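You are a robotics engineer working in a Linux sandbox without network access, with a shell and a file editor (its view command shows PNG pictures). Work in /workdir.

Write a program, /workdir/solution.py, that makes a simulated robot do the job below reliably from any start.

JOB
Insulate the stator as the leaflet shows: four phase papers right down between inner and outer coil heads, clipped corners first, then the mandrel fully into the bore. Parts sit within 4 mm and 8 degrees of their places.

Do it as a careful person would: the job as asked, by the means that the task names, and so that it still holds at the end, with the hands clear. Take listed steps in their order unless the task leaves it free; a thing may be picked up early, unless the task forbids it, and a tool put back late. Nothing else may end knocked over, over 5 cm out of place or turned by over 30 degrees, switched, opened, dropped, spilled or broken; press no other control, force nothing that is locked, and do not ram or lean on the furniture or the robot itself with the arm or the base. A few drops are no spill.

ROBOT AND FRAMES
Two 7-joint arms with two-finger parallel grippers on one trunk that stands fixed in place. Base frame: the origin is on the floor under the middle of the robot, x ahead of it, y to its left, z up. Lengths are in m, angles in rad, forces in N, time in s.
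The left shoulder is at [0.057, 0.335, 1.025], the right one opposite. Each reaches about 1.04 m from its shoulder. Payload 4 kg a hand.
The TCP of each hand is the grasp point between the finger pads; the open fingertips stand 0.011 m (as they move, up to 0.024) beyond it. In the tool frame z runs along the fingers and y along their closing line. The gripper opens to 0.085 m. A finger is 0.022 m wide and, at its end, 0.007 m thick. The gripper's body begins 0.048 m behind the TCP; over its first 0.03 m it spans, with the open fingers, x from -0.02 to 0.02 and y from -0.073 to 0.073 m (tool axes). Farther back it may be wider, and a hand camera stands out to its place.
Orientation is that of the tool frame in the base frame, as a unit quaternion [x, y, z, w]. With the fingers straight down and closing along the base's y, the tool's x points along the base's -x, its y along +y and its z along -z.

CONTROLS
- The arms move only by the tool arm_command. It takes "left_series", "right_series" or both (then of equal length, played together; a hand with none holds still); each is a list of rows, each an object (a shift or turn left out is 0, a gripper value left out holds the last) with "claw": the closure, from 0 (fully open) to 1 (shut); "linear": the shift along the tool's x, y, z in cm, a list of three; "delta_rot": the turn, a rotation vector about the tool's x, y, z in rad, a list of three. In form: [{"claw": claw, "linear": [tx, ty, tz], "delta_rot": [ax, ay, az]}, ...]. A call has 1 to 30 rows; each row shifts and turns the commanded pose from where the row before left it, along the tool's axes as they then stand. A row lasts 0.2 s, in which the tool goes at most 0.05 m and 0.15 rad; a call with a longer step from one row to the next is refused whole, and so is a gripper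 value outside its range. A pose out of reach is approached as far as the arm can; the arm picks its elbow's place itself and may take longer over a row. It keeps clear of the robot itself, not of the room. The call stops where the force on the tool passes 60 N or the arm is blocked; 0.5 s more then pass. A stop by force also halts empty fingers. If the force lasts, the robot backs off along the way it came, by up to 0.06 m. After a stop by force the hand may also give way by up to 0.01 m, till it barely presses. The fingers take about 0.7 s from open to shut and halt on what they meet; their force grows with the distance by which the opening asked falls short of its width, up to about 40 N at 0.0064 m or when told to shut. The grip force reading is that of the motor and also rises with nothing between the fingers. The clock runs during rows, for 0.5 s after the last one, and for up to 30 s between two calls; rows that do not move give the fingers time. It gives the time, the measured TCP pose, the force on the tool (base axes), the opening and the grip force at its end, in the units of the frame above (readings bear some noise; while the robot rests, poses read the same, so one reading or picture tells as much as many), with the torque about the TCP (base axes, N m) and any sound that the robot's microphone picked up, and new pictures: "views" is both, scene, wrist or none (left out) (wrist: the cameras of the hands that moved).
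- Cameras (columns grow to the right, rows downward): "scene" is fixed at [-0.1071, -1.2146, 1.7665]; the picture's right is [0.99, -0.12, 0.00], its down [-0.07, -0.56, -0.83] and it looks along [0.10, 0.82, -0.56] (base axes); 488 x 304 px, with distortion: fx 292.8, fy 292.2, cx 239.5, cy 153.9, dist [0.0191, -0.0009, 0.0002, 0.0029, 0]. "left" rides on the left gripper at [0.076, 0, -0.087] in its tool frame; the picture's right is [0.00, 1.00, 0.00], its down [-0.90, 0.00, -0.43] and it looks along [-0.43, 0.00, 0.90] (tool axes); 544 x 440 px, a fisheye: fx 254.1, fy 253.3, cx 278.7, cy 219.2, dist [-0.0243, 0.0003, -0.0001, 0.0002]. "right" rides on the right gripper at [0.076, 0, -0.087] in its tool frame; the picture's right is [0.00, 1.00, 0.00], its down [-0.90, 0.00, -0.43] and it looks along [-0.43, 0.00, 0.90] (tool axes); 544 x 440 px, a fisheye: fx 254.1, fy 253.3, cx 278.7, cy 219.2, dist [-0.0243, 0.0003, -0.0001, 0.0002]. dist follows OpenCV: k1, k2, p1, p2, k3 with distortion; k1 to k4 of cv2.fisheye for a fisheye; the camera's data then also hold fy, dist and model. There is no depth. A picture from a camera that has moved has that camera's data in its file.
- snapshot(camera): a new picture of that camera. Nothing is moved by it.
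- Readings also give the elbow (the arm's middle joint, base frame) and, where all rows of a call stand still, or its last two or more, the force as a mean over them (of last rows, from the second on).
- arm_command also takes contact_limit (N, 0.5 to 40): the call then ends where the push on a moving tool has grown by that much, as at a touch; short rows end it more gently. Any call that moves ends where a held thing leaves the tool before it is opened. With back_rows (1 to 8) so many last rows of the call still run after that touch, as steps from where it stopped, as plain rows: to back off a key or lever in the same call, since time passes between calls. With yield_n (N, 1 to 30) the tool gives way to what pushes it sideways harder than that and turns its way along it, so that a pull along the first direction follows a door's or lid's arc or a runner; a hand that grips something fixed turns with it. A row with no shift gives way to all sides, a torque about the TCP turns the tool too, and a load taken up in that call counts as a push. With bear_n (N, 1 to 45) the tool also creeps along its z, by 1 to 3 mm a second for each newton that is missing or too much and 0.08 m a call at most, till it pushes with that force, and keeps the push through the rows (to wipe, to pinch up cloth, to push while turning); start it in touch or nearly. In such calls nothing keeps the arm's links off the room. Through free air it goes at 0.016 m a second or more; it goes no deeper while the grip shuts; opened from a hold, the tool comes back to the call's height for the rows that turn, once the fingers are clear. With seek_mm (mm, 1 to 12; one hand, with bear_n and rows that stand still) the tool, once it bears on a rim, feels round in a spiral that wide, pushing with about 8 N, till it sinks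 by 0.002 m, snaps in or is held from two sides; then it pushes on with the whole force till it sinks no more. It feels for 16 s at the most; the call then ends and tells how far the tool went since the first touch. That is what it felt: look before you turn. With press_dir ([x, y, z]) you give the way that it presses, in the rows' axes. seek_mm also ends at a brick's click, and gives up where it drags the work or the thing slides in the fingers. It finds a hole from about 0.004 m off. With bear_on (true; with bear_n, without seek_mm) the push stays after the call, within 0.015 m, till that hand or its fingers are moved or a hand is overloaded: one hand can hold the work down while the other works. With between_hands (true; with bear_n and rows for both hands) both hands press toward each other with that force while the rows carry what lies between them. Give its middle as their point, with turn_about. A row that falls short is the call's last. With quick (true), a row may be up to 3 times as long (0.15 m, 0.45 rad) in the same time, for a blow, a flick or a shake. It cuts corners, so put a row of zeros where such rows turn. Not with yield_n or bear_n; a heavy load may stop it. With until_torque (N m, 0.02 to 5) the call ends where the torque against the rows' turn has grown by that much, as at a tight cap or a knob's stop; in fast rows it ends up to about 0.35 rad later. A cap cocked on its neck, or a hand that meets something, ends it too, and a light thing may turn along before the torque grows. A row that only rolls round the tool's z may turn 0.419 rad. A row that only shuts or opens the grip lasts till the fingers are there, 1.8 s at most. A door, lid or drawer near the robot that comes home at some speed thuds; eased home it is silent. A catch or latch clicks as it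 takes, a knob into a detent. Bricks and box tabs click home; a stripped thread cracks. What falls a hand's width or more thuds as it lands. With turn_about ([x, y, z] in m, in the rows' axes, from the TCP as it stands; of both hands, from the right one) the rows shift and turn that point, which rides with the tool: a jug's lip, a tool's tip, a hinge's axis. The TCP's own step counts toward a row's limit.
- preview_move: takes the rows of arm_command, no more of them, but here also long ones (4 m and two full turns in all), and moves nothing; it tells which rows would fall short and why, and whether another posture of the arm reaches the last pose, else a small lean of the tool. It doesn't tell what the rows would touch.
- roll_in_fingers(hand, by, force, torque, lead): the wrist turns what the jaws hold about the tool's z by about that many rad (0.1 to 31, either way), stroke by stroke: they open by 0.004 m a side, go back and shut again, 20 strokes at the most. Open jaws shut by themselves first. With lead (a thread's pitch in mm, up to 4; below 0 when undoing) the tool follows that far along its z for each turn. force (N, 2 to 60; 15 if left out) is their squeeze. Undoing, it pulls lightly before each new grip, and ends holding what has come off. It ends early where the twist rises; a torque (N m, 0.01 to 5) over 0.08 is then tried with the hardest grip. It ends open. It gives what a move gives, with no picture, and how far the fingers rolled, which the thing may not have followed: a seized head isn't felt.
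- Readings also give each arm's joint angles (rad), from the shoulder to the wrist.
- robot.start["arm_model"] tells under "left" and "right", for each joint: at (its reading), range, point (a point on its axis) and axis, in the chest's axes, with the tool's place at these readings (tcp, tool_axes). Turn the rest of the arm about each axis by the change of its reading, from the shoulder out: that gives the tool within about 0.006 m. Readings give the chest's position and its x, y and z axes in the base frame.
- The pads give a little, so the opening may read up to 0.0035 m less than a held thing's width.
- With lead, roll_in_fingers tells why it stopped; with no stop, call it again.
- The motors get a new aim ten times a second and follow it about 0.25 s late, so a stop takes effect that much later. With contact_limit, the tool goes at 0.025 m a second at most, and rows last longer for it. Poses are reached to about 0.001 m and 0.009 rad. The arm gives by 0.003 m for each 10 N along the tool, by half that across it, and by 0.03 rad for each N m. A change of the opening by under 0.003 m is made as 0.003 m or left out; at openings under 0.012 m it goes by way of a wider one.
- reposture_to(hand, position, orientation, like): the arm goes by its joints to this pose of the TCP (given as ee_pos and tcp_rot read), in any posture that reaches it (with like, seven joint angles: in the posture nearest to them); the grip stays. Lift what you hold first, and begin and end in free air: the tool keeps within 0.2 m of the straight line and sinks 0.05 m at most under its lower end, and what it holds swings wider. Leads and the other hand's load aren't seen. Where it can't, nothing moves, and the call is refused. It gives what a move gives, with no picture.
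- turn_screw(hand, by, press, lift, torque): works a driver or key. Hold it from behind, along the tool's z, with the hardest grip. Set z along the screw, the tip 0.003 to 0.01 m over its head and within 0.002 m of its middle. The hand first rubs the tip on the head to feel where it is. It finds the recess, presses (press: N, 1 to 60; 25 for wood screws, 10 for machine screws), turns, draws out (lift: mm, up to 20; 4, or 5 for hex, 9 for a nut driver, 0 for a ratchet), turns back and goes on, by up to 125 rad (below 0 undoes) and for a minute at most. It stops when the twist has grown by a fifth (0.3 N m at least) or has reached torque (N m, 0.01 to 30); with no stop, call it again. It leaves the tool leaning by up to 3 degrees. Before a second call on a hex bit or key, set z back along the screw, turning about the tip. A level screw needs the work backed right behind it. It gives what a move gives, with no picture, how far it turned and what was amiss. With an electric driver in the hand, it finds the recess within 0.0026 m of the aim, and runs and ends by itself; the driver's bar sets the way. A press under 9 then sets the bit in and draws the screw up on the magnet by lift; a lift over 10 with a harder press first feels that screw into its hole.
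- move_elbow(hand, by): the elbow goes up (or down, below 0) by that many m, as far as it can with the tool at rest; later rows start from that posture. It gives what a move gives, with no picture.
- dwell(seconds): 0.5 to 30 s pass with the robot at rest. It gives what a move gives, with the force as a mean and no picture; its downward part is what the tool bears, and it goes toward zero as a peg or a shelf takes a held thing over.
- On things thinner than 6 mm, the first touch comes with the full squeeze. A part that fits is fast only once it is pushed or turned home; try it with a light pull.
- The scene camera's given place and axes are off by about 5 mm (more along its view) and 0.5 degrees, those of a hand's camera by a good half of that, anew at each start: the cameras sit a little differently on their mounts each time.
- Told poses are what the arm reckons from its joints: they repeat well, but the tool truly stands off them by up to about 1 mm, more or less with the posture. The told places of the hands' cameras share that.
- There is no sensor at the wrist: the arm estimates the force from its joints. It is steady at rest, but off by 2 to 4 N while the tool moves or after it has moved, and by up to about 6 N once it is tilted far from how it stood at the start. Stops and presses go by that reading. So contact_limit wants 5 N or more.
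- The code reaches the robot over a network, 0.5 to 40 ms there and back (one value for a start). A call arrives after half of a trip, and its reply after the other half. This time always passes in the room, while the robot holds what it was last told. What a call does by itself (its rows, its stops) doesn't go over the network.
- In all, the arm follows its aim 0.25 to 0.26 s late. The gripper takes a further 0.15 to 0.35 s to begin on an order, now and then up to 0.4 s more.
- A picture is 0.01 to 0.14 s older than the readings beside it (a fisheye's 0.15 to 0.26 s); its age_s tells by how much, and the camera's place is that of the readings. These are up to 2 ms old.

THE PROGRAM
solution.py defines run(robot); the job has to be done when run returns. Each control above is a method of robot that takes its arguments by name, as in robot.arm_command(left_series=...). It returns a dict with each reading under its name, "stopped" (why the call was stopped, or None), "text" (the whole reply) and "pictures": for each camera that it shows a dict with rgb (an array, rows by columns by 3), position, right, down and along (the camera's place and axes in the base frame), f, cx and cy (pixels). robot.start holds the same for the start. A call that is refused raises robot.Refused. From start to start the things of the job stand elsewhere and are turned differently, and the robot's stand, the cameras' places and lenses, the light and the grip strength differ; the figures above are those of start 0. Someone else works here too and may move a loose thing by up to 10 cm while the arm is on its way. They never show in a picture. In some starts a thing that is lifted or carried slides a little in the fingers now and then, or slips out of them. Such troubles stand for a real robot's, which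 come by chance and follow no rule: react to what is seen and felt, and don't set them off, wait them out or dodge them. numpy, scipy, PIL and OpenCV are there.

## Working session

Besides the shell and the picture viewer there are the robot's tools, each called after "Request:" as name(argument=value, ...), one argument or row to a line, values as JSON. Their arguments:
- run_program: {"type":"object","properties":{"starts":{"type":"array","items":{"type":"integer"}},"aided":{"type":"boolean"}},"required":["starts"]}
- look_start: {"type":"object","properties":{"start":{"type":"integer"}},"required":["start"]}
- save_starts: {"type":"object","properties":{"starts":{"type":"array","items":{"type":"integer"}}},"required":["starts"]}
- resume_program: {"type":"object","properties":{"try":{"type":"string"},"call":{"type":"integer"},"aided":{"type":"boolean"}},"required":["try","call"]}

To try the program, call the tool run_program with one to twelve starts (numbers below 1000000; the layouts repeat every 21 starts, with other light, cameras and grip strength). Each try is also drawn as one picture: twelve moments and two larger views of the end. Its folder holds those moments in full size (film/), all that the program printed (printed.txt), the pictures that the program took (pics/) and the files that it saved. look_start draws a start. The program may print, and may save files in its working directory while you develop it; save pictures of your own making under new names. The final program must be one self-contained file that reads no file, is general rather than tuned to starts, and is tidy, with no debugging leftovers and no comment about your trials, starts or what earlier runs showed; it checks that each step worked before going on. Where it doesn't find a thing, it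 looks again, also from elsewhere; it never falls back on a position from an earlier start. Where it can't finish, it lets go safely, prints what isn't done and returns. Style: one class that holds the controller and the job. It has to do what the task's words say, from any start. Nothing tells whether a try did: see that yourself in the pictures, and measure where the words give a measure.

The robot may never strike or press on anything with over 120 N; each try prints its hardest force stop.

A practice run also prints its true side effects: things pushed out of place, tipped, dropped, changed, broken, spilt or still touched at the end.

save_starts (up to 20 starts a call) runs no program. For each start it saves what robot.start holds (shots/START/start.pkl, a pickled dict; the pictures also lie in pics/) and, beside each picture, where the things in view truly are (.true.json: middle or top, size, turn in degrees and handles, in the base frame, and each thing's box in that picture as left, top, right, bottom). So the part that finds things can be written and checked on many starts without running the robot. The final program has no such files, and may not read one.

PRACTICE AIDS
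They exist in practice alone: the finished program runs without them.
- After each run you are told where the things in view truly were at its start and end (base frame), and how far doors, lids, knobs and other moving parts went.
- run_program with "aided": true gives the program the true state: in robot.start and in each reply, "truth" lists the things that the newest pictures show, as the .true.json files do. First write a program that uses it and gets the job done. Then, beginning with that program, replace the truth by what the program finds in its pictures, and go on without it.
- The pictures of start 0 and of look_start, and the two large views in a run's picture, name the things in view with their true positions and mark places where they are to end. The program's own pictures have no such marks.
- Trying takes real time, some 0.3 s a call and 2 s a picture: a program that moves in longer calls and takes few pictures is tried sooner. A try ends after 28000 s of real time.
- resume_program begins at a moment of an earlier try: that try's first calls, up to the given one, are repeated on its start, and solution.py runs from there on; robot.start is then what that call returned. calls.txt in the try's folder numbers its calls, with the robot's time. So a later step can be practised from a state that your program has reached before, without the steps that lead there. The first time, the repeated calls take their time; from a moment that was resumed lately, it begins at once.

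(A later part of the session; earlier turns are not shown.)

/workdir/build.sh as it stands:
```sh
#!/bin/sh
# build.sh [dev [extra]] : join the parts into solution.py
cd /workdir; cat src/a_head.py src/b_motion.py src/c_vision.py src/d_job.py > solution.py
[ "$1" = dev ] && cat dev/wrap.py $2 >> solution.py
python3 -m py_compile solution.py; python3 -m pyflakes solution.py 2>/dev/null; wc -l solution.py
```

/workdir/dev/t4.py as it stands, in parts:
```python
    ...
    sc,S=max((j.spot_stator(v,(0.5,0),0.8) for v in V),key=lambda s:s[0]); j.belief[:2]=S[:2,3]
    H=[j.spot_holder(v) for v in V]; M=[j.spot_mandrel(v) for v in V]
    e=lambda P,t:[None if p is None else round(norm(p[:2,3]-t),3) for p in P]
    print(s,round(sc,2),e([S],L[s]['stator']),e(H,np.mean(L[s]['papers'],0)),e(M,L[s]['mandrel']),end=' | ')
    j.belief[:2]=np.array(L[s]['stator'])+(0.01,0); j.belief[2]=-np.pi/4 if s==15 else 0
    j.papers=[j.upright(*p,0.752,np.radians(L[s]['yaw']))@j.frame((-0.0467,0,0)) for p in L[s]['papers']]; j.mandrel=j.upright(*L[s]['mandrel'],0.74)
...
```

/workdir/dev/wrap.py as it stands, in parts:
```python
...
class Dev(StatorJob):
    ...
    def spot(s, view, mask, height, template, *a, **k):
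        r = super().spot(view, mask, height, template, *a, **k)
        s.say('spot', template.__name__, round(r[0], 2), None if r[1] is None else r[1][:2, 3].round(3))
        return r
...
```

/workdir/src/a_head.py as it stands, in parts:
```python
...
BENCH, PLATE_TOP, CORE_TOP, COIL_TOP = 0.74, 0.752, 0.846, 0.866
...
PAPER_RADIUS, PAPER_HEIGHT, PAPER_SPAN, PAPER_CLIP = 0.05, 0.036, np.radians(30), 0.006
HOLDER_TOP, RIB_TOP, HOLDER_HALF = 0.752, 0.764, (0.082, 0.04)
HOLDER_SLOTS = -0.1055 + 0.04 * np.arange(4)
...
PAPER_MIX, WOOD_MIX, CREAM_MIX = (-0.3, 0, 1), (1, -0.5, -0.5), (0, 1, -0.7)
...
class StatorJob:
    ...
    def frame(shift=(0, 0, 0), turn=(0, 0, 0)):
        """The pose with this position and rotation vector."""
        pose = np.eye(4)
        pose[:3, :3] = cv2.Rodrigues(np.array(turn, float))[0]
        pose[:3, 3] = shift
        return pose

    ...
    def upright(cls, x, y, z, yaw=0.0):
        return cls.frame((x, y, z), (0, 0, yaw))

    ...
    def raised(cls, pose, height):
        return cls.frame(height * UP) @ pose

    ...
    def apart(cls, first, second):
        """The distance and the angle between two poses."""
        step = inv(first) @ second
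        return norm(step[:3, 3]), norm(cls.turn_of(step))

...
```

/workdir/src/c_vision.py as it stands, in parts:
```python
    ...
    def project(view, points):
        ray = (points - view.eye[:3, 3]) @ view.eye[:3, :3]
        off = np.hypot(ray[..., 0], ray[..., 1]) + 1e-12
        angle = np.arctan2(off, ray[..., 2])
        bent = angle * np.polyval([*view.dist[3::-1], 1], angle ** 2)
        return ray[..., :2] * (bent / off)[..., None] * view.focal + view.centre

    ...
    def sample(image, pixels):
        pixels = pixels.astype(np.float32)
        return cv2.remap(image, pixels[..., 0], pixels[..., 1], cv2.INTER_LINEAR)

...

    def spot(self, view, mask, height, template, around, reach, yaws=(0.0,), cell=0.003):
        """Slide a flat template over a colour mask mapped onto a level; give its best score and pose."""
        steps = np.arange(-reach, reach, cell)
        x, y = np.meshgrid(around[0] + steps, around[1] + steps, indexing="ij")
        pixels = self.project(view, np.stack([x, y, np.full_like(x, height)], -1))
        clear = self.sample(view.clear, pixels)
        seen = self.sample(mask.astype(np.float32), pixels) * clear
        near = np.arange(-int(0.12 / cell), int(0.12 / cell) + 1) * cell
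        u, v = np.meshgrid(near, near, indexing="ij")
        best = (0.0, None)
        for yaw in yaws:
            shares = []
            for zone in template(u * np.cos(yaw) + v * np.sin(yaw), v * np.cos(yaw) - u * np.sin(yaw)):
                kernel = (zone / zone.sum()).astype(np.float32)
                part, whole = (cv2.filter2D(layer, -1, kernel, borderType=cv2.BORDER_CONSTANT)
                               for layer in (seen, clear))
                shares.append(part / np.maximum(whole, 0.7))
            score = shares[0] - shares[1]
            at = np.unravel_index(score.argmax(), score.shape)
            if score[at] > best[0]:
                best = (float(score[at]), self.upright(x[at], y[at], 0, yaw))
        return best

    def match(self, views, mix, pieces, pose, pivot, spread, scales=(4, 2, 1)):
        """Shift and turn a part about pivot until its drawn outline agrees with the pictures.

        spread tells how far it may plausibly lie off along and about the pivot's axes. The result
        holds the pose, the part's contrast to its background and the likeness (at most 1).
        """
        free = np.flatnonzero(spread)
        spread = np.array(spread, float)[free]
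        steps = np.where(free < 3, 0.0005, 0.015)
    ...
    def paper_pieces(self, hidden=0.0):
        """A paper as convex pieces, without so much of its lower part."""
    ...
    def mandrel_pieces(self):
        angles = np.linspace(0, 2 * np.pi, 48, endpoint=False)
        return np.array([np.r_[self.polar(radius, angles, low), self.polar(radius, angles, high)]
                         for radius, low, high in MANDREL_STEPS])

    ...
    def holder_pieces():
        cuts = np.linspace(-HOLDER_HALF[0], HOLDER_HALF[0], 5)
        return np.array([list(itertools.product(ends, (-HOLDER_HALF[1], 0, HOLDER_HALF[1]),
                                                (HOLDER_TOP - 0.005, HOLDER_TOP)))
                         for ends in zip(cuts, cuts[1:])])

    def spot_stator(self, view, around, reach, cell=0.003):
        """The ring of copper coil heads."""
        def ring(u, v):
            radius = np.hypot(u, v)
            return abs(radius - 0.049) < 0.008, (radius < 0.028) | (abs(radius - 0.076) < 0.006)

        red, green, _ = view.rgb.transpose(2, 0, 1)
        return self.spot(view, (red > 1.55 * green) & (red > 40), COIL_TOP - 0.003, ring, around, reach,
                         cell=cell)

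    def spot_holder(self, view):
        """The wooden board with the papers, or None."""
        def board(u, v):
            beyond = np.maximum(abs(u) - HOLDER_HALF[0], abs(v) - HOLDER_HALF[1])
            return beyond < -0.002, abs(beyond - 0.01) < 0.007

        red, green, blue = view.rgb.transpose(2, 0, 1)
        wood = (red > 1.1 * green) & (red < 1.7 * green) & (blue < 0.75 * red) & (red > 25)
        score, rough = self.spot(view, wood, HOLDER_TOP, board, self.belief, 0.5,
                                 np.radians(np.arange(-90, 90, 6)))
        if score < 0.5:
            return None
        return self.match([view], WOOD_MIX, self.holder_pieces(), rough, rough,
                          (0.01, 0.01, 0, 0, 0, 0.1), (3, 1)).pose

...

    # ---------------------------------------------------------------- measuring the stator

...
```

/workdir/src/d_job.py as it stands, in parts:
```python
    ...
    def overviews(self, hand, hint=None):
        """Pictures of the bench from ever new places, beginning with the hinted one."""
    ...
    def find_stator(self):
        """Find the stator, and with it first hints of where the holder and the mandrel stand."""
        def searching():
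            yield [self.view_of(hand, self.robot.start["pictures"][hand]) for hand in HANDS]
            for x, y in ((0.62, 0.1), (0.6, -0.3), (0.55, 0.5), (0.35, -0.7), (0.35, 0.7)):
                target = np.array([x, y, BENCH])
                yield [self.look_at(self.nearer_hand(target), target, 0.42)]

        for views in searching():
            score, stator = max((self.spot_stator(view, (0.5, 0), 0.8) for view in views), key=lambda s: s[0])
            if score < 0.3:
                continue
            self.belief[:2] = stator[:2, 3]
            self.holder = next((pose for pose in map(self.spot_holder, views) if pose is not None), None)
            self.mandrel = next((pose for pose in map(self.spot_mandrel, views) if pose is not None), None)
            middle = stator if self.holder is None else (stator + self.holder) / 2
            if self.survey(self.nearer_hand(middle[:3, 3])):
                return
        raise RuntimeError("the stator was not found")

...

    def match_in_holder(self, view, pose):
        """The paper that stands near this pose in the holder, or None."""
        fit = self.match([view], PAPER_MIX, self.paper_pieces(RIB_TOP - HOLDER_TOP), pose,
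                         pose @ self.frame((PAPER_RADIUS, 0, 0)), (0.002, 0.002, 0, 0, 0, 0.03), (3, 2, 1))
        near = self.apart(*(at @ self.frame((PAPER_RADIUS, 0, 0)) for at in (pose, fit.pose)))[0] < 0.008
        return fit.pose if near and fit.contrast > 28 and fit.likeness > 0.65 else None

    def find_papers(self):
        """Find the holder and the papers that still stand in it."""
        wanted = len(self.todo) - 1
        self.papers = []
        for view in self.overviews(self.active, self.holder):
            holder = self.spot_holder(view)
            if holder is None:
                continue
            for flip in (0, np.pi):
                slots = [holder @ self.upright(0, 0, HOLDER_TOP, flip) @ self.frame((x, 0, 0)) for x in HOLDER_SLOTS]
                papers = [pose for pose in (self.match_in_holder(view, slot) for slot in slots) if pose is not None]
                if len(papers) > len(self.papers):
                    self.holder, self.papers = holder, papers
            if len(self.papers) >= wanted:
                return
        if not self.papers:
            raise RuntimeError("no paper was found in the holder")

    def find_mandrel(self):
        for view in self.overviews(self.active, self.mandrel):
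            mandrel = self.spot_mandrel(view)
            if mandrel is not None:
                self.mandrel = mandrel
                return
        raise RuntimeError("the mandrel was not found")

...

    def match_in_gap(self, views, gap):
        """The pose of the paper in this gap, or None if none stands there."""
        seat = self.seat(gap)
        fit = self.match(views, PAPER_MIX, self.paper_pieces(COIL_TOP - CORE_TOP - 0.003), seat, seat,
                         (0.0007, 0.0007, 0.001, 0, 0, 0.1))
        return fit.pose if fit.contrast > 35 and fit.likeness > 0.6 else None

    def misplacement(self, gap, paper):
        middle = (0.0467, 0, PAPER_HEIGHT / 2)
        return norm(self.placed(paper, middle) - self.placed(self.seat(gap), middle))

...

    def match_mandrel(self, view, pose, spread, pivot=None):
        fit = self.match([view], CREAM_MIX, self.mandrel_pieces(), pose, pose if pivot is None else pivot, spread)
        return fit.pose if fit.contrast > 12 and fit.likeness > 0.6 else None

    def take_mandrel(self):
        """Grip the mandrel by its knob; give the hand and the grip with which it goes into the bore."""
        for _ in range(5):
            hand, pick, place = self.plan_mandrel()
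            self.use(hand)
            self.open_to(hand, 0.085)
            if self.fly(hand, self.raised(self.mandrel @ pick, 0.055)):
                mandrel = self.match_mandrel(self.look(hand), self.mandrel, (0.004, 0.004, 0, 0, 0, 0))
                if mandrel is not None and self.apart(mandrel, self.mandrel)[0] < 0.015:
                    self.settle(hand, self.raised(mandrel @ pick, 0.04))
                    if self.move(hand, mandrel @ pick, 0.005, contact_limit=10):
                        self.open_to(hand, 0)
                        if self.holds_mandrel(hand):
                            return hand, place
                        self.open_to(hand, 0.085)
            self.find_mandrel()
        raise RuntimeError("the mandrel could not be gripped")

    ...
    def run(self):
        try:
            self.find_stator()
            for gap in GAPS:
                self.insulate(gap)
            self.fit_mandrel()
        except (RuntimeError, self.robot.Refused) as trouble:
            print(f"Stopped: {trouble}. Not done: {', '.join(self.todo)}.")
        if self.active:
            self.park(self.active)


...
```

```bash
cd /workdir && python3 - <<'E'
s=open('src/c_vision.py').read()
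a=s.index('    def spot(self'); b=s.index('    def match(self')
s=s[:a]+'''    def spot(self, view, mask, height, template, around, reach, yaws=(0.0,), cell=0.003):
        """Slide a flat template over a colour mask mapped onto a level; give the best scores and poses."""
        steps = np.arange(-reach, reach, cell)
        x, y = np.meshgrid(around[0] + steps, around[1] + steps, indexing="ij")
        pixels = self.project(view, np.stack([x, y, np.full_like(x, height)], -1))
        clear = self.sample(view.clear, pixels)
        seen = self.sample(mask.astype(np.float32), pixels) * clear
        near = np.arange(-int(0.12 / cell), int(0.12 / cell) + 1) * cell
        u, v = np.meshgrid(near, near, indexing="ij")

        def share(zone):
            kernel = (zone / zone.sum()).astype(np.float32)
            part, whole = (cv2.filter2D(layer, -1, kernel, borderType=cv2.BORDER_CONSTANT) for layer in (seen, clear))
            return part / np.maximum(whole, 0.7)

        zones = (template(u * np.cos(yaw) + v * np.sin(yaw), v * np.cos(yaw) - u * np.sin(yaw)) for yaw in yaws)
        scores = np.array([share(inside) - share(outside) for inside, outside in zones])
        peaks = []
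        for _ in range(3):
            turn, *at = np.unravel_index(scores.argmax(), scores.shape)
            peaks.append((scores.max(), self.upright(x[tuple(at)], y[tuple(at)], 0, yaws[turn])))
            scores[:, np.hypot(x - x[tuple(at)], y - y[tuple(at)]) < 0.08] = 0
        return peaks

'''+s[b:]
s=s.replace('''                         cell=cell)
''','''                         cell=cell)[0]
''')
a=s.index('    def spot_holder(self'); b=s.index('    # ---------------------------------------------------------------- measuring the stator')
s=s[:a]+'''    def spot_papers(self, view):
        """The papers that stand in the wooden holder."""
        def board(u, v):
            beyond = np.maximum(abs(u) - HOLDER_HALF[0], abs(v) - HOLDER_HALF[1])
            return beyond < -0.002, abs(beyond - 0.01) < 0.007

        red, green, blue = view.rgb.transpose(2, 0, 1)
        wood = (red > 1.1 * green) & (red < 1.7 * green) & (blue < 0.75 * red) & (red > 25)
        rows = [[]]
        for score, rough in self.spot(view, wood, HOLDER_TOP, board, self.belief, 0.48,
                                      np.radians(np.arange(0, 180, 6)), 0.004):
            if score > 0.4:
                holder = self.match([view], WOOD_MIX, self.holder_pieces(), rough, rough,
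                                    (0.01, 0.01, 0, 0, 0, 0.1), (3, 1)).pose
                for flip in (0, np.pi):
                    slots = [holder @ self.upright(0, 0, HOLDER_TOP, flip) @ self.frame((x, 0, 0))
                             for x in HOLDER_SLOTS]
                    papers = (self.match_in_holder(view, slot) for slot in slots)
                    rows.append([paper for paper in papers if paper is not None])
        return max(rows, key=len)

    def spot_mandrel(self, view):
        """The cream mandrel standing on the bench, or None."""
        def disc(u, v):
            radius = np.hypot(u, v)
            return radius < 0.042, abs(radius - 0.068) < 0.008

        red, green, blue = view.rgb.transpose(2, 0, 1)
        cream = (red > 1.04 * green) & (red < 1.33 * green) & (blue < 0.8 * red) & (red > 70)
        for score, rough in self.spot(view, cream, BENCH + 0.055, disc, self.belief, 0.45):
            if score > 0.55:
                mandrel = self.match_mandrel(view, self.raised(rough, BENCH), (0.01, 0.01, 0, 0, 0, 0))
                if mandrel is not None:
                    return mandrel
        return None

    def match_in_holder(self, view, pose):
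        """The paper that stands near this pose in the holder, or None."""
        middle = self.frame((PAPER_RADIUS, 0, 0))
        fit = self.match([view], PAPER_MIX, self.paper_pieces(RIB_TOP - HOLDER_TOP), pose, pose @ middle,
                         (0.002, 0.002, 0, 0, 0, 0.03), (3, 2, 1))
        near = self.apart(pose @ middle, fit.pose @ middle)[0] < 0.008
        return fit.pose if near and fit.contrast > 28 and fit.likeness > 0.65 else None

    def match_in_gap(self, views, gap):
        """The paper that stands in this gap, or None."""
        seat = self.seat(gap)
        fit = self.match(views, PAPER_MIX, self.paper_pieces(COIL_TOP - CORE_TOP - 0.003), seat, seat,
                         (0.0007, 0.0007, 0.001, 0, 0, 0.1))
        return fit.pose if fit.contrast > 35 and fit.likeness > 0.6 else None

    def match_mandrel(self, view, pose, spread, pivot=None):
        """The mandrel near this pose, or None."""
        fit = self.match([view], CREAM_MIX, self.mandrel_pieces(), pose, pose if pivot is None else pivot, spread)
        return fit.pose if fit.contrast > 12 and fit.likeness > 0.6 else None

'''+s[b:]
open('src/c_vision.py','w').write(s)
s=open('src/d_job.py').read()
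def cut(s,a,b):
    i=s.index(a); j=s.index(b,i); return s[:i]+s[j:]
s=cut(s,'    def match_in_holder','    def find_papers')
s=cut(s,'    def match_in_gap','    def misplacement')
s=cut(s,'    def match_mandrel','    def take_mandrel')
a=s.index('    def find_papers'); b=s.index('    def find_mandrel')
s=s[:a]+'''    def note_papers(self, papers):
        self.papers = papers
        if papers:
            self.holder = np.mean([paper @ self.frame((PAPER_RADIUS, 0, 0)) for paper in papers], 0)

    def find_papers(self):
        """Find the papers that still stand in the holder."""
        self.papers = []
        for view in self.overviews(self.active, self.holder):
            self.note_papers(max(self.papers, self.spot_papers(view), key=len))
            if len(self.papers) >= len(self.todo) - 1:
                return
        if not self.papers:
            raise RuntimeError("no paper was found in the holder")

'''+s[b:]
s=s.replace('''            self.holder = next((pose for pose in map(self.spot_holder, views) if pose is not None), None)
''','''            self.note_papers(max(map(self.spot_papers, views), key=len))
''')
s=s.replace('''            self.find_stator()
''','''            self.find_stator()
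            self.find_papers()
''')
open('src/d_job.py','w').write(s)
s=open('dev/wrap.py').read()
s=s.replace("round(r[0], 2), None if r[1] is None else r[1][:2, 3].round(3))","[(round(float(a), 2), b[:2, 3].round(3).tolist()) for a, b in r if a > 0.3])")
open('dev/wrap.py','w').write(s)
s=open('dev/t4.py').read()
s=s.replace("H=[j.spot_holder(v) for v in V]","PP=[j.spot_papers(v) for v in V]; print([len(p) for p in PP],end=' '); H=[np.mean([q@j.frame((0.0467,0,0)) for q in p],0) if p else None for p in PP]")
s=s[:s.index("    j.belief[:2]=np.array")]+"    print()\n"
open('dev/t5.py','w').write(s)
E
./build.sh dev; python3 dev/t5.py
```

```text
969 solution.py
[4, 3] 0 0.98 [0.001] [0.005, 0.022] [0.004, 0.003] | 
[4, 2] 1 0.99 [0.002] [0.003, 0.044] [None, 0.006] | 
[4, 4] 2 0.99 [0.003] [0.006, 0.001] [None, 0.004] | 
[4, 0] 3 0.99 [0.002] [0.006, None] [0.015, 0.004] | 
[4, 4] 4 0.95 [0.002] [0.004, 0.001] [0.006, 0.002] | 
[4, 4] 5 0.87 [0.014] [0.007, 0.008] [0.025, 0.003] | 
[4, 4] 6 0.76 [0.012] [0.005, 0.006] [0.006, 0.004] | 
[4, 4] 7 0.99 [0.021] [0.004, 0.002] [0.005, 0.001] | 
[4, 4] 8 0.85 [0.001] [0.005, 0.005] [0.004, 0.003] | 
[4, 4] 9 0.83 [0.002] [0.002, 0.002] [0.008, 0.005] | 
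[4, 4] 10 0.99 [0.002] [0.007, 0.002] [0.022, 0.005] | 
[4, 4] 11 0.57 [0.001] [0.003, 0.01] [0.002, 0.007] | 
[4, 0] 12 0.95 [0.002] [0.005, None] [0.008, None] | 
[4, 3] 13 0.97 [0.001] [0.005, 0.021] [0.006, 0.001] | 
[4, 0] 14 1.0 [0.002] [0.005, None] [0.008, 0.004] | 
[0, 0] 15 0.98 [0.002] [None, None] [None, 0.006] | 
[4, 2] 16 0.96 [0.002] [0.0, 0.043] [0.002, 0.001] | 
[4, 3] 17 0.94 [0.002] [0.006, 0.021] [0.01, 0.002] | 
[4, 4] 18 0.83 [0.004] [0.003, 0.002] [0.004, 0.005] | 
[4, 0] 19 0.97 [0.004] [0.005, None] [0.003, 0.007] | 
[4, 3] 20 0.97 [0.002] [0.004, 0.019] [0.007, 0.006] | 
```

Request:
run_program(
  starts=[0],
  aided=true,
)

```text
start 0: the program ran to its end; ended at 213 s after 128 calls; force stops 0; side effects: none; picture: runs/011_start0/film.png
truly, at the start (base frame, m): curved phase paper middle [0.528, 0.207, 0.77], turned -24.0 degrees; curved phase paper middle [0.565, 0.191, 0.77], turned -24.0 degrees; curved phase paper middle [0.601, 0.174, 0.77], turned -24.0 degrees; curved phase paper middle [0.638, 0.158, 0.77], turned -24.0 degrees; short stepped mandrel middle [0.641, -0.29, 0.793], turned 126.0 degrees; phase paper holder middle [0.582, 0.183, 0.752], turned -24.0 degrees
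truly, at the end (base frame, m): curved phase paper middle [0.669, 0.027, 0.864], turned 91.0 degrees; curved phase paper middle [0.669, -0.067, 0.864], turned -91.0 degrees; curved phase paper middle [0.623, -0.02, 0.864], turned 179.0 degrees; curved phase paper middle [0.717, -0.021, 0.864], turned 0.0 degrees; short stepped mandrel middle [0.669, -0.02, 0.869], turned -174.0 degrees; ball bearing middle [0.56, -0.49, 0.744], turned -90.0 degrees
truly, parts that move: brown spares mailer right inner wall turns from 90 (shut) to 0 (open) degrees: 0 at the start, 0 to 0 on the way, 0 at the end; brown spares mailer right wall top turns from 90 (shut) to 0 (open) degrees: 0 at the start, 0 to 0 on the way, 0 at the end; brown spares mailer right outer wall turns from 90 (shut) to 0 (open) degrees: -0 at the start, -0 to -0 on the way, -0 at the end; brown spares mailer right back ear turns from 90 (shut) to 0 (open) degrees: 0 at the start, 0 to 0 on the way, 0 at the end; brown spares mailer right front ear turns from 90 (shut) to 0 (open) degrees: -0 at the start, -0 to -0 on the way, -0 at the end
t 0.0 c 79 l 0.92 moved [-0.3 -1.3  0.7] [0.  0.  0.7] TRUE-est [ 0.2 -1.3 -0.7] 0.0 0
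106  173.6 match curved [ 0.6697 -0.0657  0.8646] yaw -90.1 tilt 0.0 c 80 l 0.87 moved [ 0.1 -0.6  0.6] [ 0.   0.  -0.1] TRUE-est [-0.7 -1.3 -0.6] -91.0 0
106  173.6 match curved [ 0.6234 -0.0191  0.8653] yaw 179.2 tilt 0.0 c 66 l 0.81 moved [0.3 0.8 1.3] [ 0.   0.  -0.8] TRUE-est [-0.4 -0.9 -1.3] 179.0 0
106  173.6 match curved [0.6701 0.028  0.8646] yaw 90.5 tilt 0.0 c 62 l 0.87 moved [ 0.3 -0.1  0.6] [0.  0.  0.5] TRUE-est [-1.1 -1.  -0.6] 91.0 0
107  178.4 play right 19  ok [ 0.543 -0.297  0.963] err [ 0.6 -0.4  0.3] 0.007 [0.0, 0.1, 0.2] 0.0852 [0.47 0.77 0.  ] [-0.2  0.3 -0.3  1.8  0.2  0.8 -0.1] 
109  179.4 spot disc [(1.0, [0.637, -0.289]), (0.46, [0.553, 0.125]), (0.38, [0.748, -0.457])]
109  179.4 match mandrel [ 0.6405 -0.2889  0.7935] yaw 0.0 tilt 0.0 c 42 l 0.94 moved [3.  0.1 0. ] [0. 0. 0.] TRUE-est [ 0.5 -1.1 -0.5] 126.0 0
109  179.4 PLAN mandrel right lean 15
111  183.6 play right 12  ok [ 0.64  -0.289  0.886] err [ 0.6 -0.2 -0.1] 0.004 [2.1, -0.9, 0.1] 0.0852 [ 0.54  0.79 -0.84] [ 0.1  0.7 -0.   1.5  0.3  0.8 -0.8] 
113  184.6 match mandrel [ 0.6418 -0.2897  0.7935] yaw 0.0 tilt 0.0 c 38 l 0.87 moved [ 1.4 -0.8  0. ] [0. 0. 0.] TRUE-est [-0.8 -0.3 -0.5] 126.0 0
115  188.1 play right 8 {'contact_limit': 10} ok [ 0.642 -0.29   0.831] err [-0.3 -0.2 -0.3] 0.004 [1.4, -0.1, -0.3] 0.0852 [ 0.53  0.66 -0.89] [ 0.1  0.7 -0.   1.6  0.3  0.7 -0.9] 
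116  190.4 shut 0.0416 39.2 [1.5, 0.2, -0.3] 
118  196.1 play right 20  ok [ 0.67  -0.019  0.983] err [-1.   0.9 -1.1] 0.004 [0.7, -0.8, -3.9] 0.0416 [0.66 1.17 0.05] [ 0.3  0.8 -0.4  0.9  0.3  1.2 -0.1] 
120  197.1 match mandrel [ 0.6698 -0.0177  0.9416] yaw 0.0 tilt 0.0 c 33 l 0.91 moved [-0.4 -0.1  3.2] [ 0.  -0.1 -0. ] TRUE-est [-0.8 -1.3  2.4] -174.0 0
122  202.6 play right 20 {'contact_limit': 14} ok [ 0.67  -0.019  0.904] err [-0.2  0.3  2.9] 0.003 [-1.0, -0.3, 0.3] 0.0416 [0.63 0.96 0.06] [ 0.3  0.9 -0.4  1.1  0.3  1.  -0.1] 
127  209.0 stator ok (119, 121, 160) [ 0.6705 -0.019 ] 0.03 cam [-0.1  0.5  1.7 -1.6  3.8  0.1] drift [ 0.1  0.  -0.2]
127  209.0 match mandrel [ 0.6711 -0.0181  0.8615] yaw 0.0 tilt 0.0 c 47 l 0.92 moved [ 0.6  0.8 -8. ] [0. 0. 0.] TRUE-est [-2.1 -1.9  7.5] -174.0 0
128  212.9 play right 16  ok [ 0.343 -0.455  1.125] err [ 1.  -0.1  1.4] 0.008 [1.9, -0.6, 0.4] 0.06 [ 0.51  1.53 -0.  ] [-0.4 -0.   0.   1.6  0.   1.5  0. ] 
END stator [ 0.6705 -0.019   0.0005] todo [] time 212.9 calls 129
```

```bash
cd /workdir; grep -v "match curved.* c [0-9]\{1,2\} l 0.[0-5]\|c -" runs/011_start0/printed.txt | cut -c1-260
```

```text
  0    0.0 spot ring [(0.39, [0.648, -0.011])]
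  0    0.0 spot ring [(0.98, [0.657, -0.023])]
  0    0.0 spot board [(0.73, [0.665, -0.327]), (0.61, [0.573, 0.185]), (0.58, [0.789, -0.491])]
  0    0.0 match holder [ 0.6627 -0.3251  0.752 ] yaw 130.0 tilt 0.0 c 14 l 0.40 moved [3.  0.4 0. ] [ 0.  0. -2.] TRUE-est [-80.7 508.1   0. ] -24.0 0
  0    0.0 match holder [0.5749 0.1835 0.752 ] yaw 156.0 tilt 0.0 c 40 l 0.86 moved [-2.3  0.6  0. ] [0. 0. 0.] TRUE-est [ 7.1 -0.5  0. ] -24.0 0
  0    0.0 match curved [0.6328 0.1584 0.77  ] yaw 155.9 tilt 0.0 c 62 l 0.71 moved [-4.4 -0.6  0. ] [ 0.   0.  -0.1] TRUE-est [ 5.2 -0.4  0. ] -24.0 0
  0    0.0 match curved [0.5973 0.1743 0.77  ] yaw 156.3 tilt 0.0 c 68 l 0.71 moved [-5.5 -0.7  0. ] [0.  0.  0.3] TRUE-est [ 3.7 -0.3  0. ] -24.0 0
  0    0.0 match curved [0.5612 0.1904 0.77  ] yaw 156.5 tilt 0.0 c 59 l 0.69 moved [-5.9 -0.7  0. ] [0.  0.  0.5] TRUE-est [3.8 0.6 0. ] -24.0 0
  0    0.0 match curved [0.5239 0.2068 0.77  ] yaw -23.6 tilt 0.0 c 106 l 0.98 moved [2.8 0.6 0. ] [0.  0.  0.4] TRUE-est [4.1 0.2 0. ] -24.0 0
  0    0.0 match curved [0.5601 0.1906 0.77  ] yaw -23.8 tilt 0.0 c 83 l 0.95 moved [2.5 0.4 0. ] [0.  0.  0.2] TRUE-est [4.9 0.4 0. ] -24.0 0
  0    0.0 match curved [0.5965 0.174  0.77  ] yaw -23.9 tilt 0.0 c 90 l 0.91 moved [2.5 0.1 0. ] [0. 0. 0.] TRUE-est [4.5 0.  0. ] -24.0 0
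  0    0.0 match curved [0.6321 0.1577 0.77  ] yaw -24.1 tilt 0.0 c 77 l 0.91 moved [ 1.6 -0.3  0. ] [ 0.   0.  -0.1] TRUE-est [5.9 0.3 0. ] -24.0 0
  0    0.0 match holder [ 0.7915 -0.5042  0.752 ] yaw 167.2 tilt 0.0 c 5 l 0.18 moved [-5.2 12.4  0. ] [ 0.   0.  -0.8] TRUE-est [-209.5  687.2    0. ] -24.0 0
  0    0.0 match curved [ 0.7708 -0.4995  0.77  ] yaw 167.2 tilt 0.0 c 0 l -0.00 moved [0. 0. 0.] [ 0.  0. -0.] TRUE-est [-132.8  657.5    0. ] -24.0 0
  0    0.0 spot board [(0.84, [0.573, 0.177]), (0.67, [0.989, -0.247]), (0.64, [0.673, -0.295])]
  0    0.0 match holder [0.5763 0.1796 0.752 ] yaw 156.0 tilt 0.0 c 36 l 0.80 moved [-2.  -3.8  0. ] [0. 0. 0.] TRUE-est [5.7 3.4 0. ] -24.0 0
  0    0.0 match curved [0.5251 0.2048 0.77  ] yaw -23.6 tilt 0.0 c 82 l 0.96 moved [1.7 2.2 0. ] [0.  0.  0.4] TRUE-est [2.9 2.2 0. ] -24.0 0
  0    0.0 match curved [0.5618 0.1886 0.77  ] yaw -24.6 tilt 0.0 c 78 l 0.97 moved [1.9 2.3 0. ] [ 0.   0.  -0.6] TRUE-est [3.2 2.4 0. ] -24.0 0
  0    0.0 match curved [0.598 0.172 0.77 ] yaw -24.3 tilt 0.0 c 64 l 0.96 moved [1.7 1.8 0. ] [ 0.   0.  -0.3] TRUE-est [3. 2. 0.] -24.0 0
  0    0.0 match holder [ 0.9917 -0.2451  0.752 ] yaw 0.5 tilt 0.0 c 5 l 0.30 moved [2.7 1.9 0. ] [0.  0.  0.5] TRUE-est [-409.7  428.1    0. ] -24.0 0
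  0    0.0 match curved [ 1.0127 -0.2452  0.77  ] yaw 0.5 tilt 0.0 c 71 l 0.68 moved [-0.2 -0.2  0. ] [0.  0.  0.1] TRUE-est [-374.7  403.2    0. ] -24.0 0
  0    0.0 match curved [ 1.0106 -0.245   0.77  ] yaw -179.5 tilt 0.0 c 51 l 0.63 moved [-0.1  0.1  0. ] [0. 0. 0.] TRUE-est [-372.6  403.     0. ] -24.0 0
  0    0.0 match holder [ 0.6825 -0.3048  0.752 ] yaw 161.1 tilt 0.0 c 13 l 0.41 moved [-12.7   5.1   0. ] [0.  0.  5.1] TRUE-est [-100.5  487.8    0. ] -24.0 0
  0    0.0 match curved [ 0.623  -0.2839  0.77  ] yaw 161.0 tilt 0.0 c 12 l 0.62 moved [ 1.9 -0.5  0. ] [ 0.  0. -0.] TRUE-est [ 15.  441.9   0. ] -24.0 0
  0    0.0 spot disc [(0.85, [0.735, -0.452]), (0.75, [0.636, -0.287]), (0.48, [0.513, 0.205])]
  0    0.0 match mandrel [ 0.735  -0.4565  0.7935] yaw 0.0 tilt 0.0 c 7 l 0.21 moved [ 0.  -4.5  0. ] [0. 0. 0.] TRUE-est [-94.  166.5  -0.5] 126.0 0
  0    0.0 match mandrel [ 0.6368 -0.2896  0.7935] yaw 0.0 tilt 0.0 c 31 l 0.82 moved [ 0.8 -2.6  0. ] [0. 0. 0.] TRUE-est [ 4.2 -0.4 -0.5] 126.0 0
  2   10.2 play right 37  ok [ 0.343 -0.455  1.125] err [-0.4 -0.4 -1.7] 0.005 [0.2, 0.0, 1.8] 0.0852 [ 0.51  1.53 -0.  ] [-0.  -0.   0.4  1.6  0.   1.5  0. ] 
  3   14.6 play left 19  ok [0.663 0.072 0.955] err [-0.2  0.4 -0.5] 0.005 [-1.0, 0.5, -1.7] 0.0852 [ 0.66  1.33 -1.52] [-0.   0.9 -0.6  0.9  0.   1.3  1.3] 
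  5   15.6 spot ring [(0.94, [0.669, -0.019])]
  6   19.2 play left 15  ok [0.594 0.025 0.963] err [-0.4  0.2  0.3] 0.007 [-2.0, 0.8, -0.5] 0.0852 [0.56 0.81 0.  ] [ 0.5  0.6 -0.1  1.4  0.1  0.8 -0. ] 
  8   20.2 spot ring [(0.95, [0.671, -0.019])]
  9   23.8 play left 15  ok [ 0.59  -0.071  0.955] err [ 0.1 -0.5 -0.1] 0.004 [-2.4, 0.2, -1.7] 0.0852 [0.67 1.35 1.51] [ 1.   0.9  0.4  0.9  0.1  1.3 -1.4] 
 11   24.9 spot ring [(0.96, [0.67, -0.019])]
 11   24.9 stator ok (159, 163, 163) [ 0.6701 -0.0229] 0.1 cam [ 0.   0.  -0.6  1.   2.4  0. ] drift [0.  0.  0.1]
 11   24.9 stator ok (152, 156, 156) [ 0.6707 -0.0194] 0.05 cam [-0.4  3.2 -0.6  0.2  3.5  0.3] drift [-0.3 -0.1  0. ]
 11   24.9 stator ok (159, 163, 163) [ 0.6706 -0.0189] 0.08 cam [-0.7  3.6 -0.5 -0.   4.6 -0.1] drift [-0.1 -0.2 -0. ]
 12   28.2 play left 13  ok [0.491 0.207 0.963] err [-0.3  0.3 -0.2] 0.005 [-0.9, -0.5, -0.7] 0.0852 [ 0.44  0.74 -0.  ] [ 0.2  0.3 -0.1  1.9  0.1  0.7 -0. ] 
 14   29.2 spot board [(0.8, [0.579, 0.185]), (0.58, [0.759, -0.103]), (0.3, [0.651, 0.149])]
 14   29.2 match holder [0.5821 0.1841 0.752 ] yaw 155.9 tilt 0.0 c 42 l 0.94 moved [-3.6 -0.5  0. ] [ 0.   0.  -0.1] TRUE-est [-0.1 -1.1  0. ] -24.0 0
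 14   29.2 match curved [0.5627 0.1927 0.77  ] yaw 155.9 tilt 0.0 c 0 l -0.00 moved [-0.1  0.1  0. ] [ 0.  0. -0.] TRUE-est [ 2.3 -1.7  0. ] -24.0 0
 14   29.2 match curved [0.5289 0.208  0.77  ] yaw -24.3 tilt 0.0 c 95 l 0.96 moved [0.5 0.1 0. ] [ 0.   0.  -0.2] TRUE-est [-0.9 -1.   0. ] -24.0 0
 14   29.2 match curved [0.5657 0.1921 0.77  ] yaw -24.0 tilt 0.0 c 80 l 0.96 moved [0.6 0.6 0. ] [0.  0.  0.1] TRUE-est [-0.7 -1.1  0. ] -24.0 0
 14   29.2 match curved [0.6021 0.1757 0.77  ] yaw -23.2 tilt 0.0 c 73 l 0.94 moved [0.6 0.5 0. ] [0.  0.  0.9] TRUE-est [-1.1 -1.7  0. ] -24.0 0
 14   29.2 match curved [0.6386 0.1589 0.77  ] yaw -23.1 tilt 0.0 c 79 l 0.95 moved [0.7 0.2 0. ] [0. 0. 1.] TRUE-est [-0.6 -0.9  0. ] -24.0 0
 14   29.2 PLAN far left 3 lean 30 at 32
 16   36.4 play left 21  ok [0.646 0.186 0.841] err [-0.3 -1.  -0.9] 0.004 [0.0, 1.0, -1.0] 0.02 [ 0.61  1.12 -1.94] [-0.3  1.  -0.6  1.2 -0.1  1.   1.6] 
 18   37.4 match curved [0.6386 0.1584 0.77  ] yaw -24.1 tilt 0.0 c 93 l 0.96 moved [ 0.2 -0.6  0. ] [ 0.  0. -1.] TRUE-est [-0.6 -0.4  0. ] -24.0 0
 21   41.3 play left 5 {'contact_limit': 7} ok [0.646 0.185 0.801] err [ 0.6 -0.1 -0.4] 0.002 [-0.5, 1.4, -0.3] 0.02 [ 0.6   1.07 -2.  ] [-0.3  1.1 -0.6  1.2 -0.   1.   1.7] 
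 22   42.9 shut 0.0016 33.3 [-1.0, 1.5, -0.5] 
 24   48.3 play left 15  ok [0.714 0.009 0.93 ] err [-0.2 -0.2  0.4] 0.005 [-0.8, 0.3, 0.8] 0.0016 [ 0.66  1.02 -1.15] [ 0.1  0.9 -0.4  1.  -0.1  1.   1. ] 
 26   49.3 stator ok (104, 109, 156) [ 0.6706 -0.019 ] 0.05 cam [-0.7  3.7 -0.5 -0.1  4.8  0.3] drift [-0.1  0.2 -0. ]
 26   49.3 match curved [ 0.7179 -0.0192  0.8997] yaw -0.7 tilt 1.6 c 152 l 0.97 moved [ 1.5 -0.7 -0.7] [ 0.5 -1.3  0.9] TRUE-est [-0.9 -0.8 -0.7] 0.0 1
 28   54.1 play left 16 {'contact_limit': 6} ok [0.713 0.009 0.893] err [-0.1 -0.5  1.9] 0.006 [-0.8, 1.5, 3.0] 0.0016 [ 0.64  0.94 -1.23] [ 0.1  1.  -0.5  1.  -0.1  0.9  1. ] 
 32   57.8 stator ok (108, 111, 158) [ 0.6706 -0.019 ] 0.02 cam [-0.6  3.8 -0.5  0.   4.8  0.5] drift [-0.2  0.2 -0.1]
 32   57.8 match curved [ 0.7173 -0.0199  0.8646] yaw -0.0 tilt 0.0 c 131 l 0.96 moved [ 0.1 -0.9  0.6] [ 0.  0. -0.] TRUE-est [-0.3 -1.1 -0.6] 0.0 0
 32   57.8 PLAN right left 1 lean 25 at -30
 34   65.3 play left 28  ok [0.553 0.17  0.842] err [-0.1  0.6 -1.3] 0.003 [-2.6, -0.2, -0.1] 0.02 [0.49 0.78 1.86] [ 0.9  0.7  0.5  1.7  0.2  0.7 -1.5] 
 36   66.4 match curved [0.5664 0.1911 0.77  ] yaw -24.3 tilt 0.0 c 96 l 0.95 moved [ 1.  -0.6  0. ] [ 0.   0.  -0.3] TRUE-est [-0.4 -0.1  0. ] -24.0 0
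 38   69.5 play left 5 {'contact_limit': 7} ok [0.553 0.169 0.802] err [-0.2 -0.2 -0.4] 0.003 [-2.4, -0.8, -0.3] 0.02 [0.49 0.71 1.94] [ 0.9  0.8  0.5  1.7  0.2  0.6 -1.5] 
 39   71.1 shut 0.0016 32.8 [-2.9, -0.2, 0.3] 
 41   77.5 play left 20  ok [ 0.645 -0.063  0.931] err [-0.5  0.2 -0.3] 0.003 [-1.8, -0.8, -0.3] 0.0016 [0.61 0.79 0.44] [ 0.7  0.8  0.1  1.2  0.1  0.8 -0.4] 
 43   78.5 stator ok (111, 118, 158) [ 0.6706 -0.019 ] 0.04 cam [-0.6  3.8 -0.5  0.1  4.6  0. ] drift [-0.3  0.1  0. ]
 43   78.5 match curved [ 0.6723 -0.0652  0.8997] yaw -89.1 tilt 3.1 c 102 l 0.98 moved [ 3.1 -0.4  0.1] [ 0.6 -3.2 -0.5] TRUE-est [-1.3 -0.8  0.3] -89.0 2
 47   81.5 stator ok (104, 112, 155) [ 0.6706 -0.019 ] 0.04 cam [-0.6  3.9 -0.5  0.2  4.6 -0.2] drift [-0.2  0.1  0.1]
 47   81.5 match curved [ 0.6707 -0.0658  0.8931] yaw -89.4 tilt 1.1 c 99 l 0.97 moved [ 0.1 -0.   1.2] [ 0.  -0.9 -0.9] TRUE-est [-1.7 -1.2  0.9] -90.0 1
 50   86.9 play left 16 {'contact_limit': 6} ok [ 0.641 -0.062  0.894] err [-0.2  0.1  0.5] 0.004 [-2.2, -0.4, 1.7] 0.0016 [0.58 0.56 0.52] [ 0.7  0.8  0.1  1.4  0.2  0.5 -0.4] 
 54   90.6 stator ok (106, 114, 157) [ 0.6707 -0.019 ] 0.04 cam [-0.7  3.9 -0.6  0.3  4.7 -0.2] drift [-0.   0.2  0.1]
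 54   90.6 match curved [ 0.6702 -0.0658  0.8646] yaw -90.4 tilt 0.0 c 119 l 0.97 moved [ 0.1 -0.1  0.6] [ 0.   0.  -0.4] TRUE-est [-1.2 -1.2 -0.6] -91.0 0
 54   90.6 PLAN near left 1 lean 25 at -30
 56   96.2 play left 19  ok [0.589 0.154 0.842] err [ 0.2  0.5 -1.1] 0.005 [-4.1, 0.1, 0.4] 0.02 [0.53 0.86 1.79] [ 0.8  0.8  0.5  1.6  0.1  0.7 -1.4] 
 58   97.3 match curved [0.6034 0.1744 0.77  ] yaw -23.9 tilt 0.0 c 95 l 0.95 moved [ 1.6 -0.7  0. ] [ 0.   0.  -0.7] TRUE-est [-0.4 -0.4  0. ] -24.0 0
 60  100.4 play left 5 {'contact_limit': 7} ok [0.59  0.153 0.802] err [-0.1  0.  -0.6] 0.003 [-2.0, 0.2, -1.4] 0.02 [0.53 0.78 1.85] [ 0.8  0.9  0.5  1.6  0.1  0.7 -1.4] 
 61  101.9 shut 0.0016 33.3 [-2.8, 0.9, -1.1] 
 64  111.7 play left 34  ok [0.627 0.006 0.931] err [0.1 0.3 0.8] 0.004 [0.2, 0.1, -2.0] 0.0016 [ 0.67  1.38 -1.66] [ 0.1  1.  -0.5  0.9 -0.   1.3  1.5] 
 66  112.7 stator ok (103, 110, 158) [ 0.6707 -0.019 ] 0.03 cam [-0.6  3.9 -0.5  0.2  4.4 -0. ] drift [ 0.  -0.1 -0.3]
 66  112.7 match curved [ 0.6253 -0.0184  0.9004] yaw -179.6 tilt 0.3 c 139 l 0.96 moved [ 0.  -1.1 -1.3] [-0.  -0.2 -0.3] TRUE-est [-1.3 -0.6 -1.4] 180.0 0
 70  119.0 play left 16 {'contact_limit': 6} ok [0.626 0.006 0.894] err [-0.1 -0.3  2. ] 0.006 [-0.1, 0.5, 0.7] 0.0016 [ 0.66  1.3  -1.71] [ 0.1  1.  -0.5  0.9 -0.   1.2  1.5] 
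 74  122.9 stator ok (97, 107, 158) [ 0.6707 -0.019 ] 0.02 cam [-0.6  3.8 -0.4  0.1  4.3 -0. ] drift [ 0.   0.  -0.3]
 74  122.9 match curved [ 0.6239 -0.0188  0.864 ] yaw 179.5 tilt 0.0 c 131 l 0.96 moved [ 0.   0.2 -0. ] [ 0.   0.  -0.5] TRUE-est [-0.9 -1.2  0. ] 179.0 0
 74  122.9 PLAN left left 0 lean 25 at 30
 76  127.7 play left 14  ok [0.537 0.232 0.842] err [-0.7 -0.5 -0.6] 0.005 [-1.4, 1.1, -0.5] 0.02 [ 0.5   0.93 -2.09] [-0.4  0.8 -0.5  1.7 -0.1  0.8  1.8] 
 78  128.8 match curved [0.5309 0.2063 0.77  ] yaw -24.1 tilt 0.0 c 100 l 0.95 moved [ 2.5 -0.7  0. ] [0.  0.  0.2] TRUE-est [-0.9 -0.3  0. ] -24.0 0
 82  133.4 play left 5 {'contact_limit': 7} ok [0.538 0.231 0.802] err [-0.6 -0.1 -0.1] 0.003 [-1.2, 0.4, 0.2] 0.02 [ 0.5   0.85 -2.15] [-0.4  0.8 -0.5  1.7 -0.1  0.7  1.8] 
 83  134.9 shut 0.0016 33.1 [-1.5, 0.4, 0.5] 
 85  142.9 play left 28  ok [0.645 0.025 0.931] err [ 0.2 -0.3 -0.2] 0.004 [-2.7, 0.1, -1.3] 0.0016 [0.61 0.98 1.18] [ 0.8  0.8  0.4  1.2  0.1  0.9 -1. ] 
 87  144.0 stator ok (104, 111, 158) [ 0.6707 -0.0189] 0.02 cam [-0.7  3.9 -0.4 -0.   4.6  0.1] drift [-0.1 -0.3 -0.4]
 87  144.0 match curved [0.6726 0.0272 0.8975] yaw 88.9 tilt 3.1 c 129 l 0.97 moved [2.6 0.4 1.1] [-0.1 -3.1  1.1] TRUE-est [-1.6 -1.2  0.5] 89.0 3
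 90  146.1 stator ok (102, 106, 156) [ 0.6707 -0.0189] 0.04 cam [-0.7  3.9 -0.4 -0.1  4.9 -0. ] drift [ 0.   0.1 -0.2]
 90  146.1 match curved [0.6708 0.0276 0.8942] yaw 89.8 tilt 0.7 c 128 l 0.98 moved [0.1 0.3 0. ] [ 0.1 -0.4  0.3] TRUE-est [-1.8 -0.6  0.8] 90.0 0
 92  150.8 play left 16 {'contact_limit': 6} ok [0.642 0.024 0.894] err [ 0.1 -0.3  0.8] 0.006 [-2.4, -0.4, 0.8] 0.0016 [0.59 0.85 1.37] [ 0.9  0.8  0.4  1.3  0.2  0.8 -1.1] 
 96  154.4 stator ok (105, 115, 158) [ 0.6707 -0.0189] 0.05 cam [-0.8  3.9 -0.3 -0.2  5.   0. ] drift [-0.2 -0.  -0.3]
 96  154.4 match curved [0.6699 0.0278 0.8638] yaw 91.2 tilt 0.0 c 120 l 0.96 moved [ 0.1 -0.3 -0.2] [0.  0.  1.2] TRUE-est [-0.9 -0.8  0.2] 91.0 0
 97  158.9 play left 19  ok [0.337 0.454 1.125] err [ 0.6  0.3 -1.1] 0.002 [-1.8, 1.0, -0.6] 0.0128 [0.51 1.53 0.  ] [ 0.3 -0.1  0.7  1.6  0.   1.5 -0. ] 
 98  163.2 play right 19  ok [0.6   0.032 0.963] err [ 0.4 -0.3 -1.3] 0.003 [0.4, -1.2, -1.7] 0.0852 [ 0.66  1.35 -1.45] [ 0.8  0.8  0.1  0.9  0.3  1.3 -1.4] 
100  164.3 spot ring [(0.74, [0.667, -0.017])]
101  167.9 play right 15  ok [ 0.593 -0.059  0.963] err [ 0.4 -0.6 -1. ] 0.003 [-0.8, -0.5, -0.5] 0.0852 [0.54 0.77 0.  ] [ 0.3  0.5 -0.3  1.5  0.2  0.8 -0.2] 
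103  168.9 spot ring [(0.73, [0.667, -0.021])]
104  172.5 play right 15  ok [ 0.671 -0.106  0.963] err [ 0.3 -0.4 -1.2] 0.007 [-0.8, -1.0, 1.1] 0.0852 [0.66 1.35 1.45] [-0.1  0.9 -0.7  0.9  0.2  1.3  1.2] 
106  173.6 spot ring [(0.74, [0.669, -0.023])]
106  173.6 stator ok (150, 155, 157) [ 0.6707 -0.0189] 0.05 cam [-0.6  0.4  1.3 -1.2  2.3  0.4] drift [-0.   0.1 -0.1]
106  173.6 stator ok (151, 154, 154) [ 0.6706 -0.0189] 0.04 cam [-0.4  0.4  1.5 -1.3  3.2  0.1] drift [ 0.2 -0.4 -0.1]
106  173.6 stator ok (147, 153, 154) [ 0.6705 -0.019 ] 0.03 cam [-0.1  0.6  1.6 -1.5  3.5  0. ] drift [ 0.6 -0.4 -0.1]
106  173.6 match curved [ 0.7168 -0.0197  0.8647] yaw 0.7 tilt 0.0 c 79 l 0.92 moved [-0.3 -1.3  0.7] [0.  0.  0.7] TRUE-est [ 0.2 -1.3 -0.7] 0.0 0
106  173.6 match curved [ 0.6697 -0.0657  0.8646] yaw -90.1 tilt 0.0 c 80 l 0.87 moved [ 0.1 -0.6  0.6] [ 0.   0.  -0.1] TRUE-est [-0.7 -1.3 -0.6] -91.0 0
106  173.6 match curved [ 0.6234 -0.0191  0.8653] yaw 179.2 tilt 0.0 c 66 l 0.81 moved [0.3 0.8 1.3] [ 0.   0.  -0.8] TRUE-est [-0.4 -0.9 -1.3] 179.0 0
106  173.6 match curved [0.6701 0.028  0.8646] yaw 90.5 tilt 0.0 c 62 l 0.87 moved [ 0.3 -0.1  0.6] [0.  0.  0.5] TRUE-est [-1.1 -1.  -0.6] 91.0 0
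107  178.4 play right 19  ok [ 0.543 -0.297  0.963] err [ 0.6 -0.4  0.3] 0.007 [0.0, 0.1, 0.2] 0.0852 [0.47 0.77 0.  ] [-0.2  0.3 -0.3  1.8  0.2  0.8 -0.1] 
109  179.4 spot disc [(1.0, [0.637, -0.289]), (0.46, [0.553, 0.125]), (0.38, [0.748, -0.457])]
109  179.4 match mandrel [ 0.6405 -0.2889  0.7935] yaw 0.0 tilt 0.0 c 42 l 0.94 moved [3.  0.1 0. ] [0. 0. 0.] TRUE-est [ 0.5 -1.1 -0.5] 126.0 0
109  179.4 PLAN mandrel right lean 15
111  183.6 play right 12  ok [ 0.64  -0.289  0.886] err [ 0.6 -0.2 -0.1] 0.004 [2.1, -0.9, 0.1] 0.0852 [ 0.54  0.79 -0.84] [ 0.1  0.7 -0.   1.5  0.3  0.8 -0.8] 
113  184.6 match mandrel [ 0.6418 -0.2897  0.7935] yaw 0.0 tilt 0.0 c 38 l 0.87 moved [ 1.4 -0.8  0. ] [0. 0. 0.] TRUE-est [-0.8 -0.3 -0.5] 126.0 0
115  188.1 play right 8 {'contact_limit': 10} ok [ 0.642 -0.29   0.831] err [-0.3 -0.2 -0.3] 0.004 [1.4, -0.1, -0.3] 0.0852 [ 0.53  0.66 -0.89] [ 0.1  0.7 -0.   1.6  0.3  0.7 -0.9] 
116  190.4 shut 0.0416 39.2 [1.5, 0.2, -0.3] 
118  196.1 play right 20  ok [ 0.67  -0.019  0.983] err [-1.   0.9 -1.1] 0.004 [0.7, -0.8, -3.9] 0.0416 [0.66 1.17 0.05] [ 0.3  0.8 -0.4  0.9  0.3  1.2 -0.1] 
120  197.1 match mandrel [ 0.6698 -0.0177  0.9416] yaw 0.0 tilt 0.0 c 33 l 0.91 moved [-0.4 -0.1  3.2] [ 0.  -0.1 -0. ] TRUE-est [-0.8 -1.3  2.4] -174.0 0
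122  202.6 play right 20 {'contact_limit': 14} ok [ 0.67  -0.019  0.904] err [-0.2  0.3  2.9] 0.003 [-1.0, -0.3, 0.3] 0.0416 [0.63 0.96 0.06] [ 0.3  0.9 -0.4  1.1  0.3  1.  -0.1] 
127  209.0 stator ok (119, 121, 160) [ 0.6705 -0.019 ] 0.03 cam [-0.1  0.5  1.7 -1.6  3.8  0.1] drift [ 0.1  0.  -0.2]
127  209.0 match mandrel [ 0.6711 -0.0181  0.8615] yaw 0.0 tilt 0.0 c 47 l 0.92 moved [ 0.6  0.8 -8. ] [0. 0. 0.] TRUE-est [-2.1 -1.9  7.5] -174.0 0
128  212.9 play right 16  ok [ 0.343 -0.455  1.125] err [ 1.  -0.1  1.4] 0.008 [1.9, -0.6, 0.4] 0.06 [ 0.51  1.53 -0.  ] [-0.4 -0.   0.   1.6  0.   1.5  0. ] 
END stator [ 0.6705 -0.019   0.0005] todo [] time 212.9 calls 129
```

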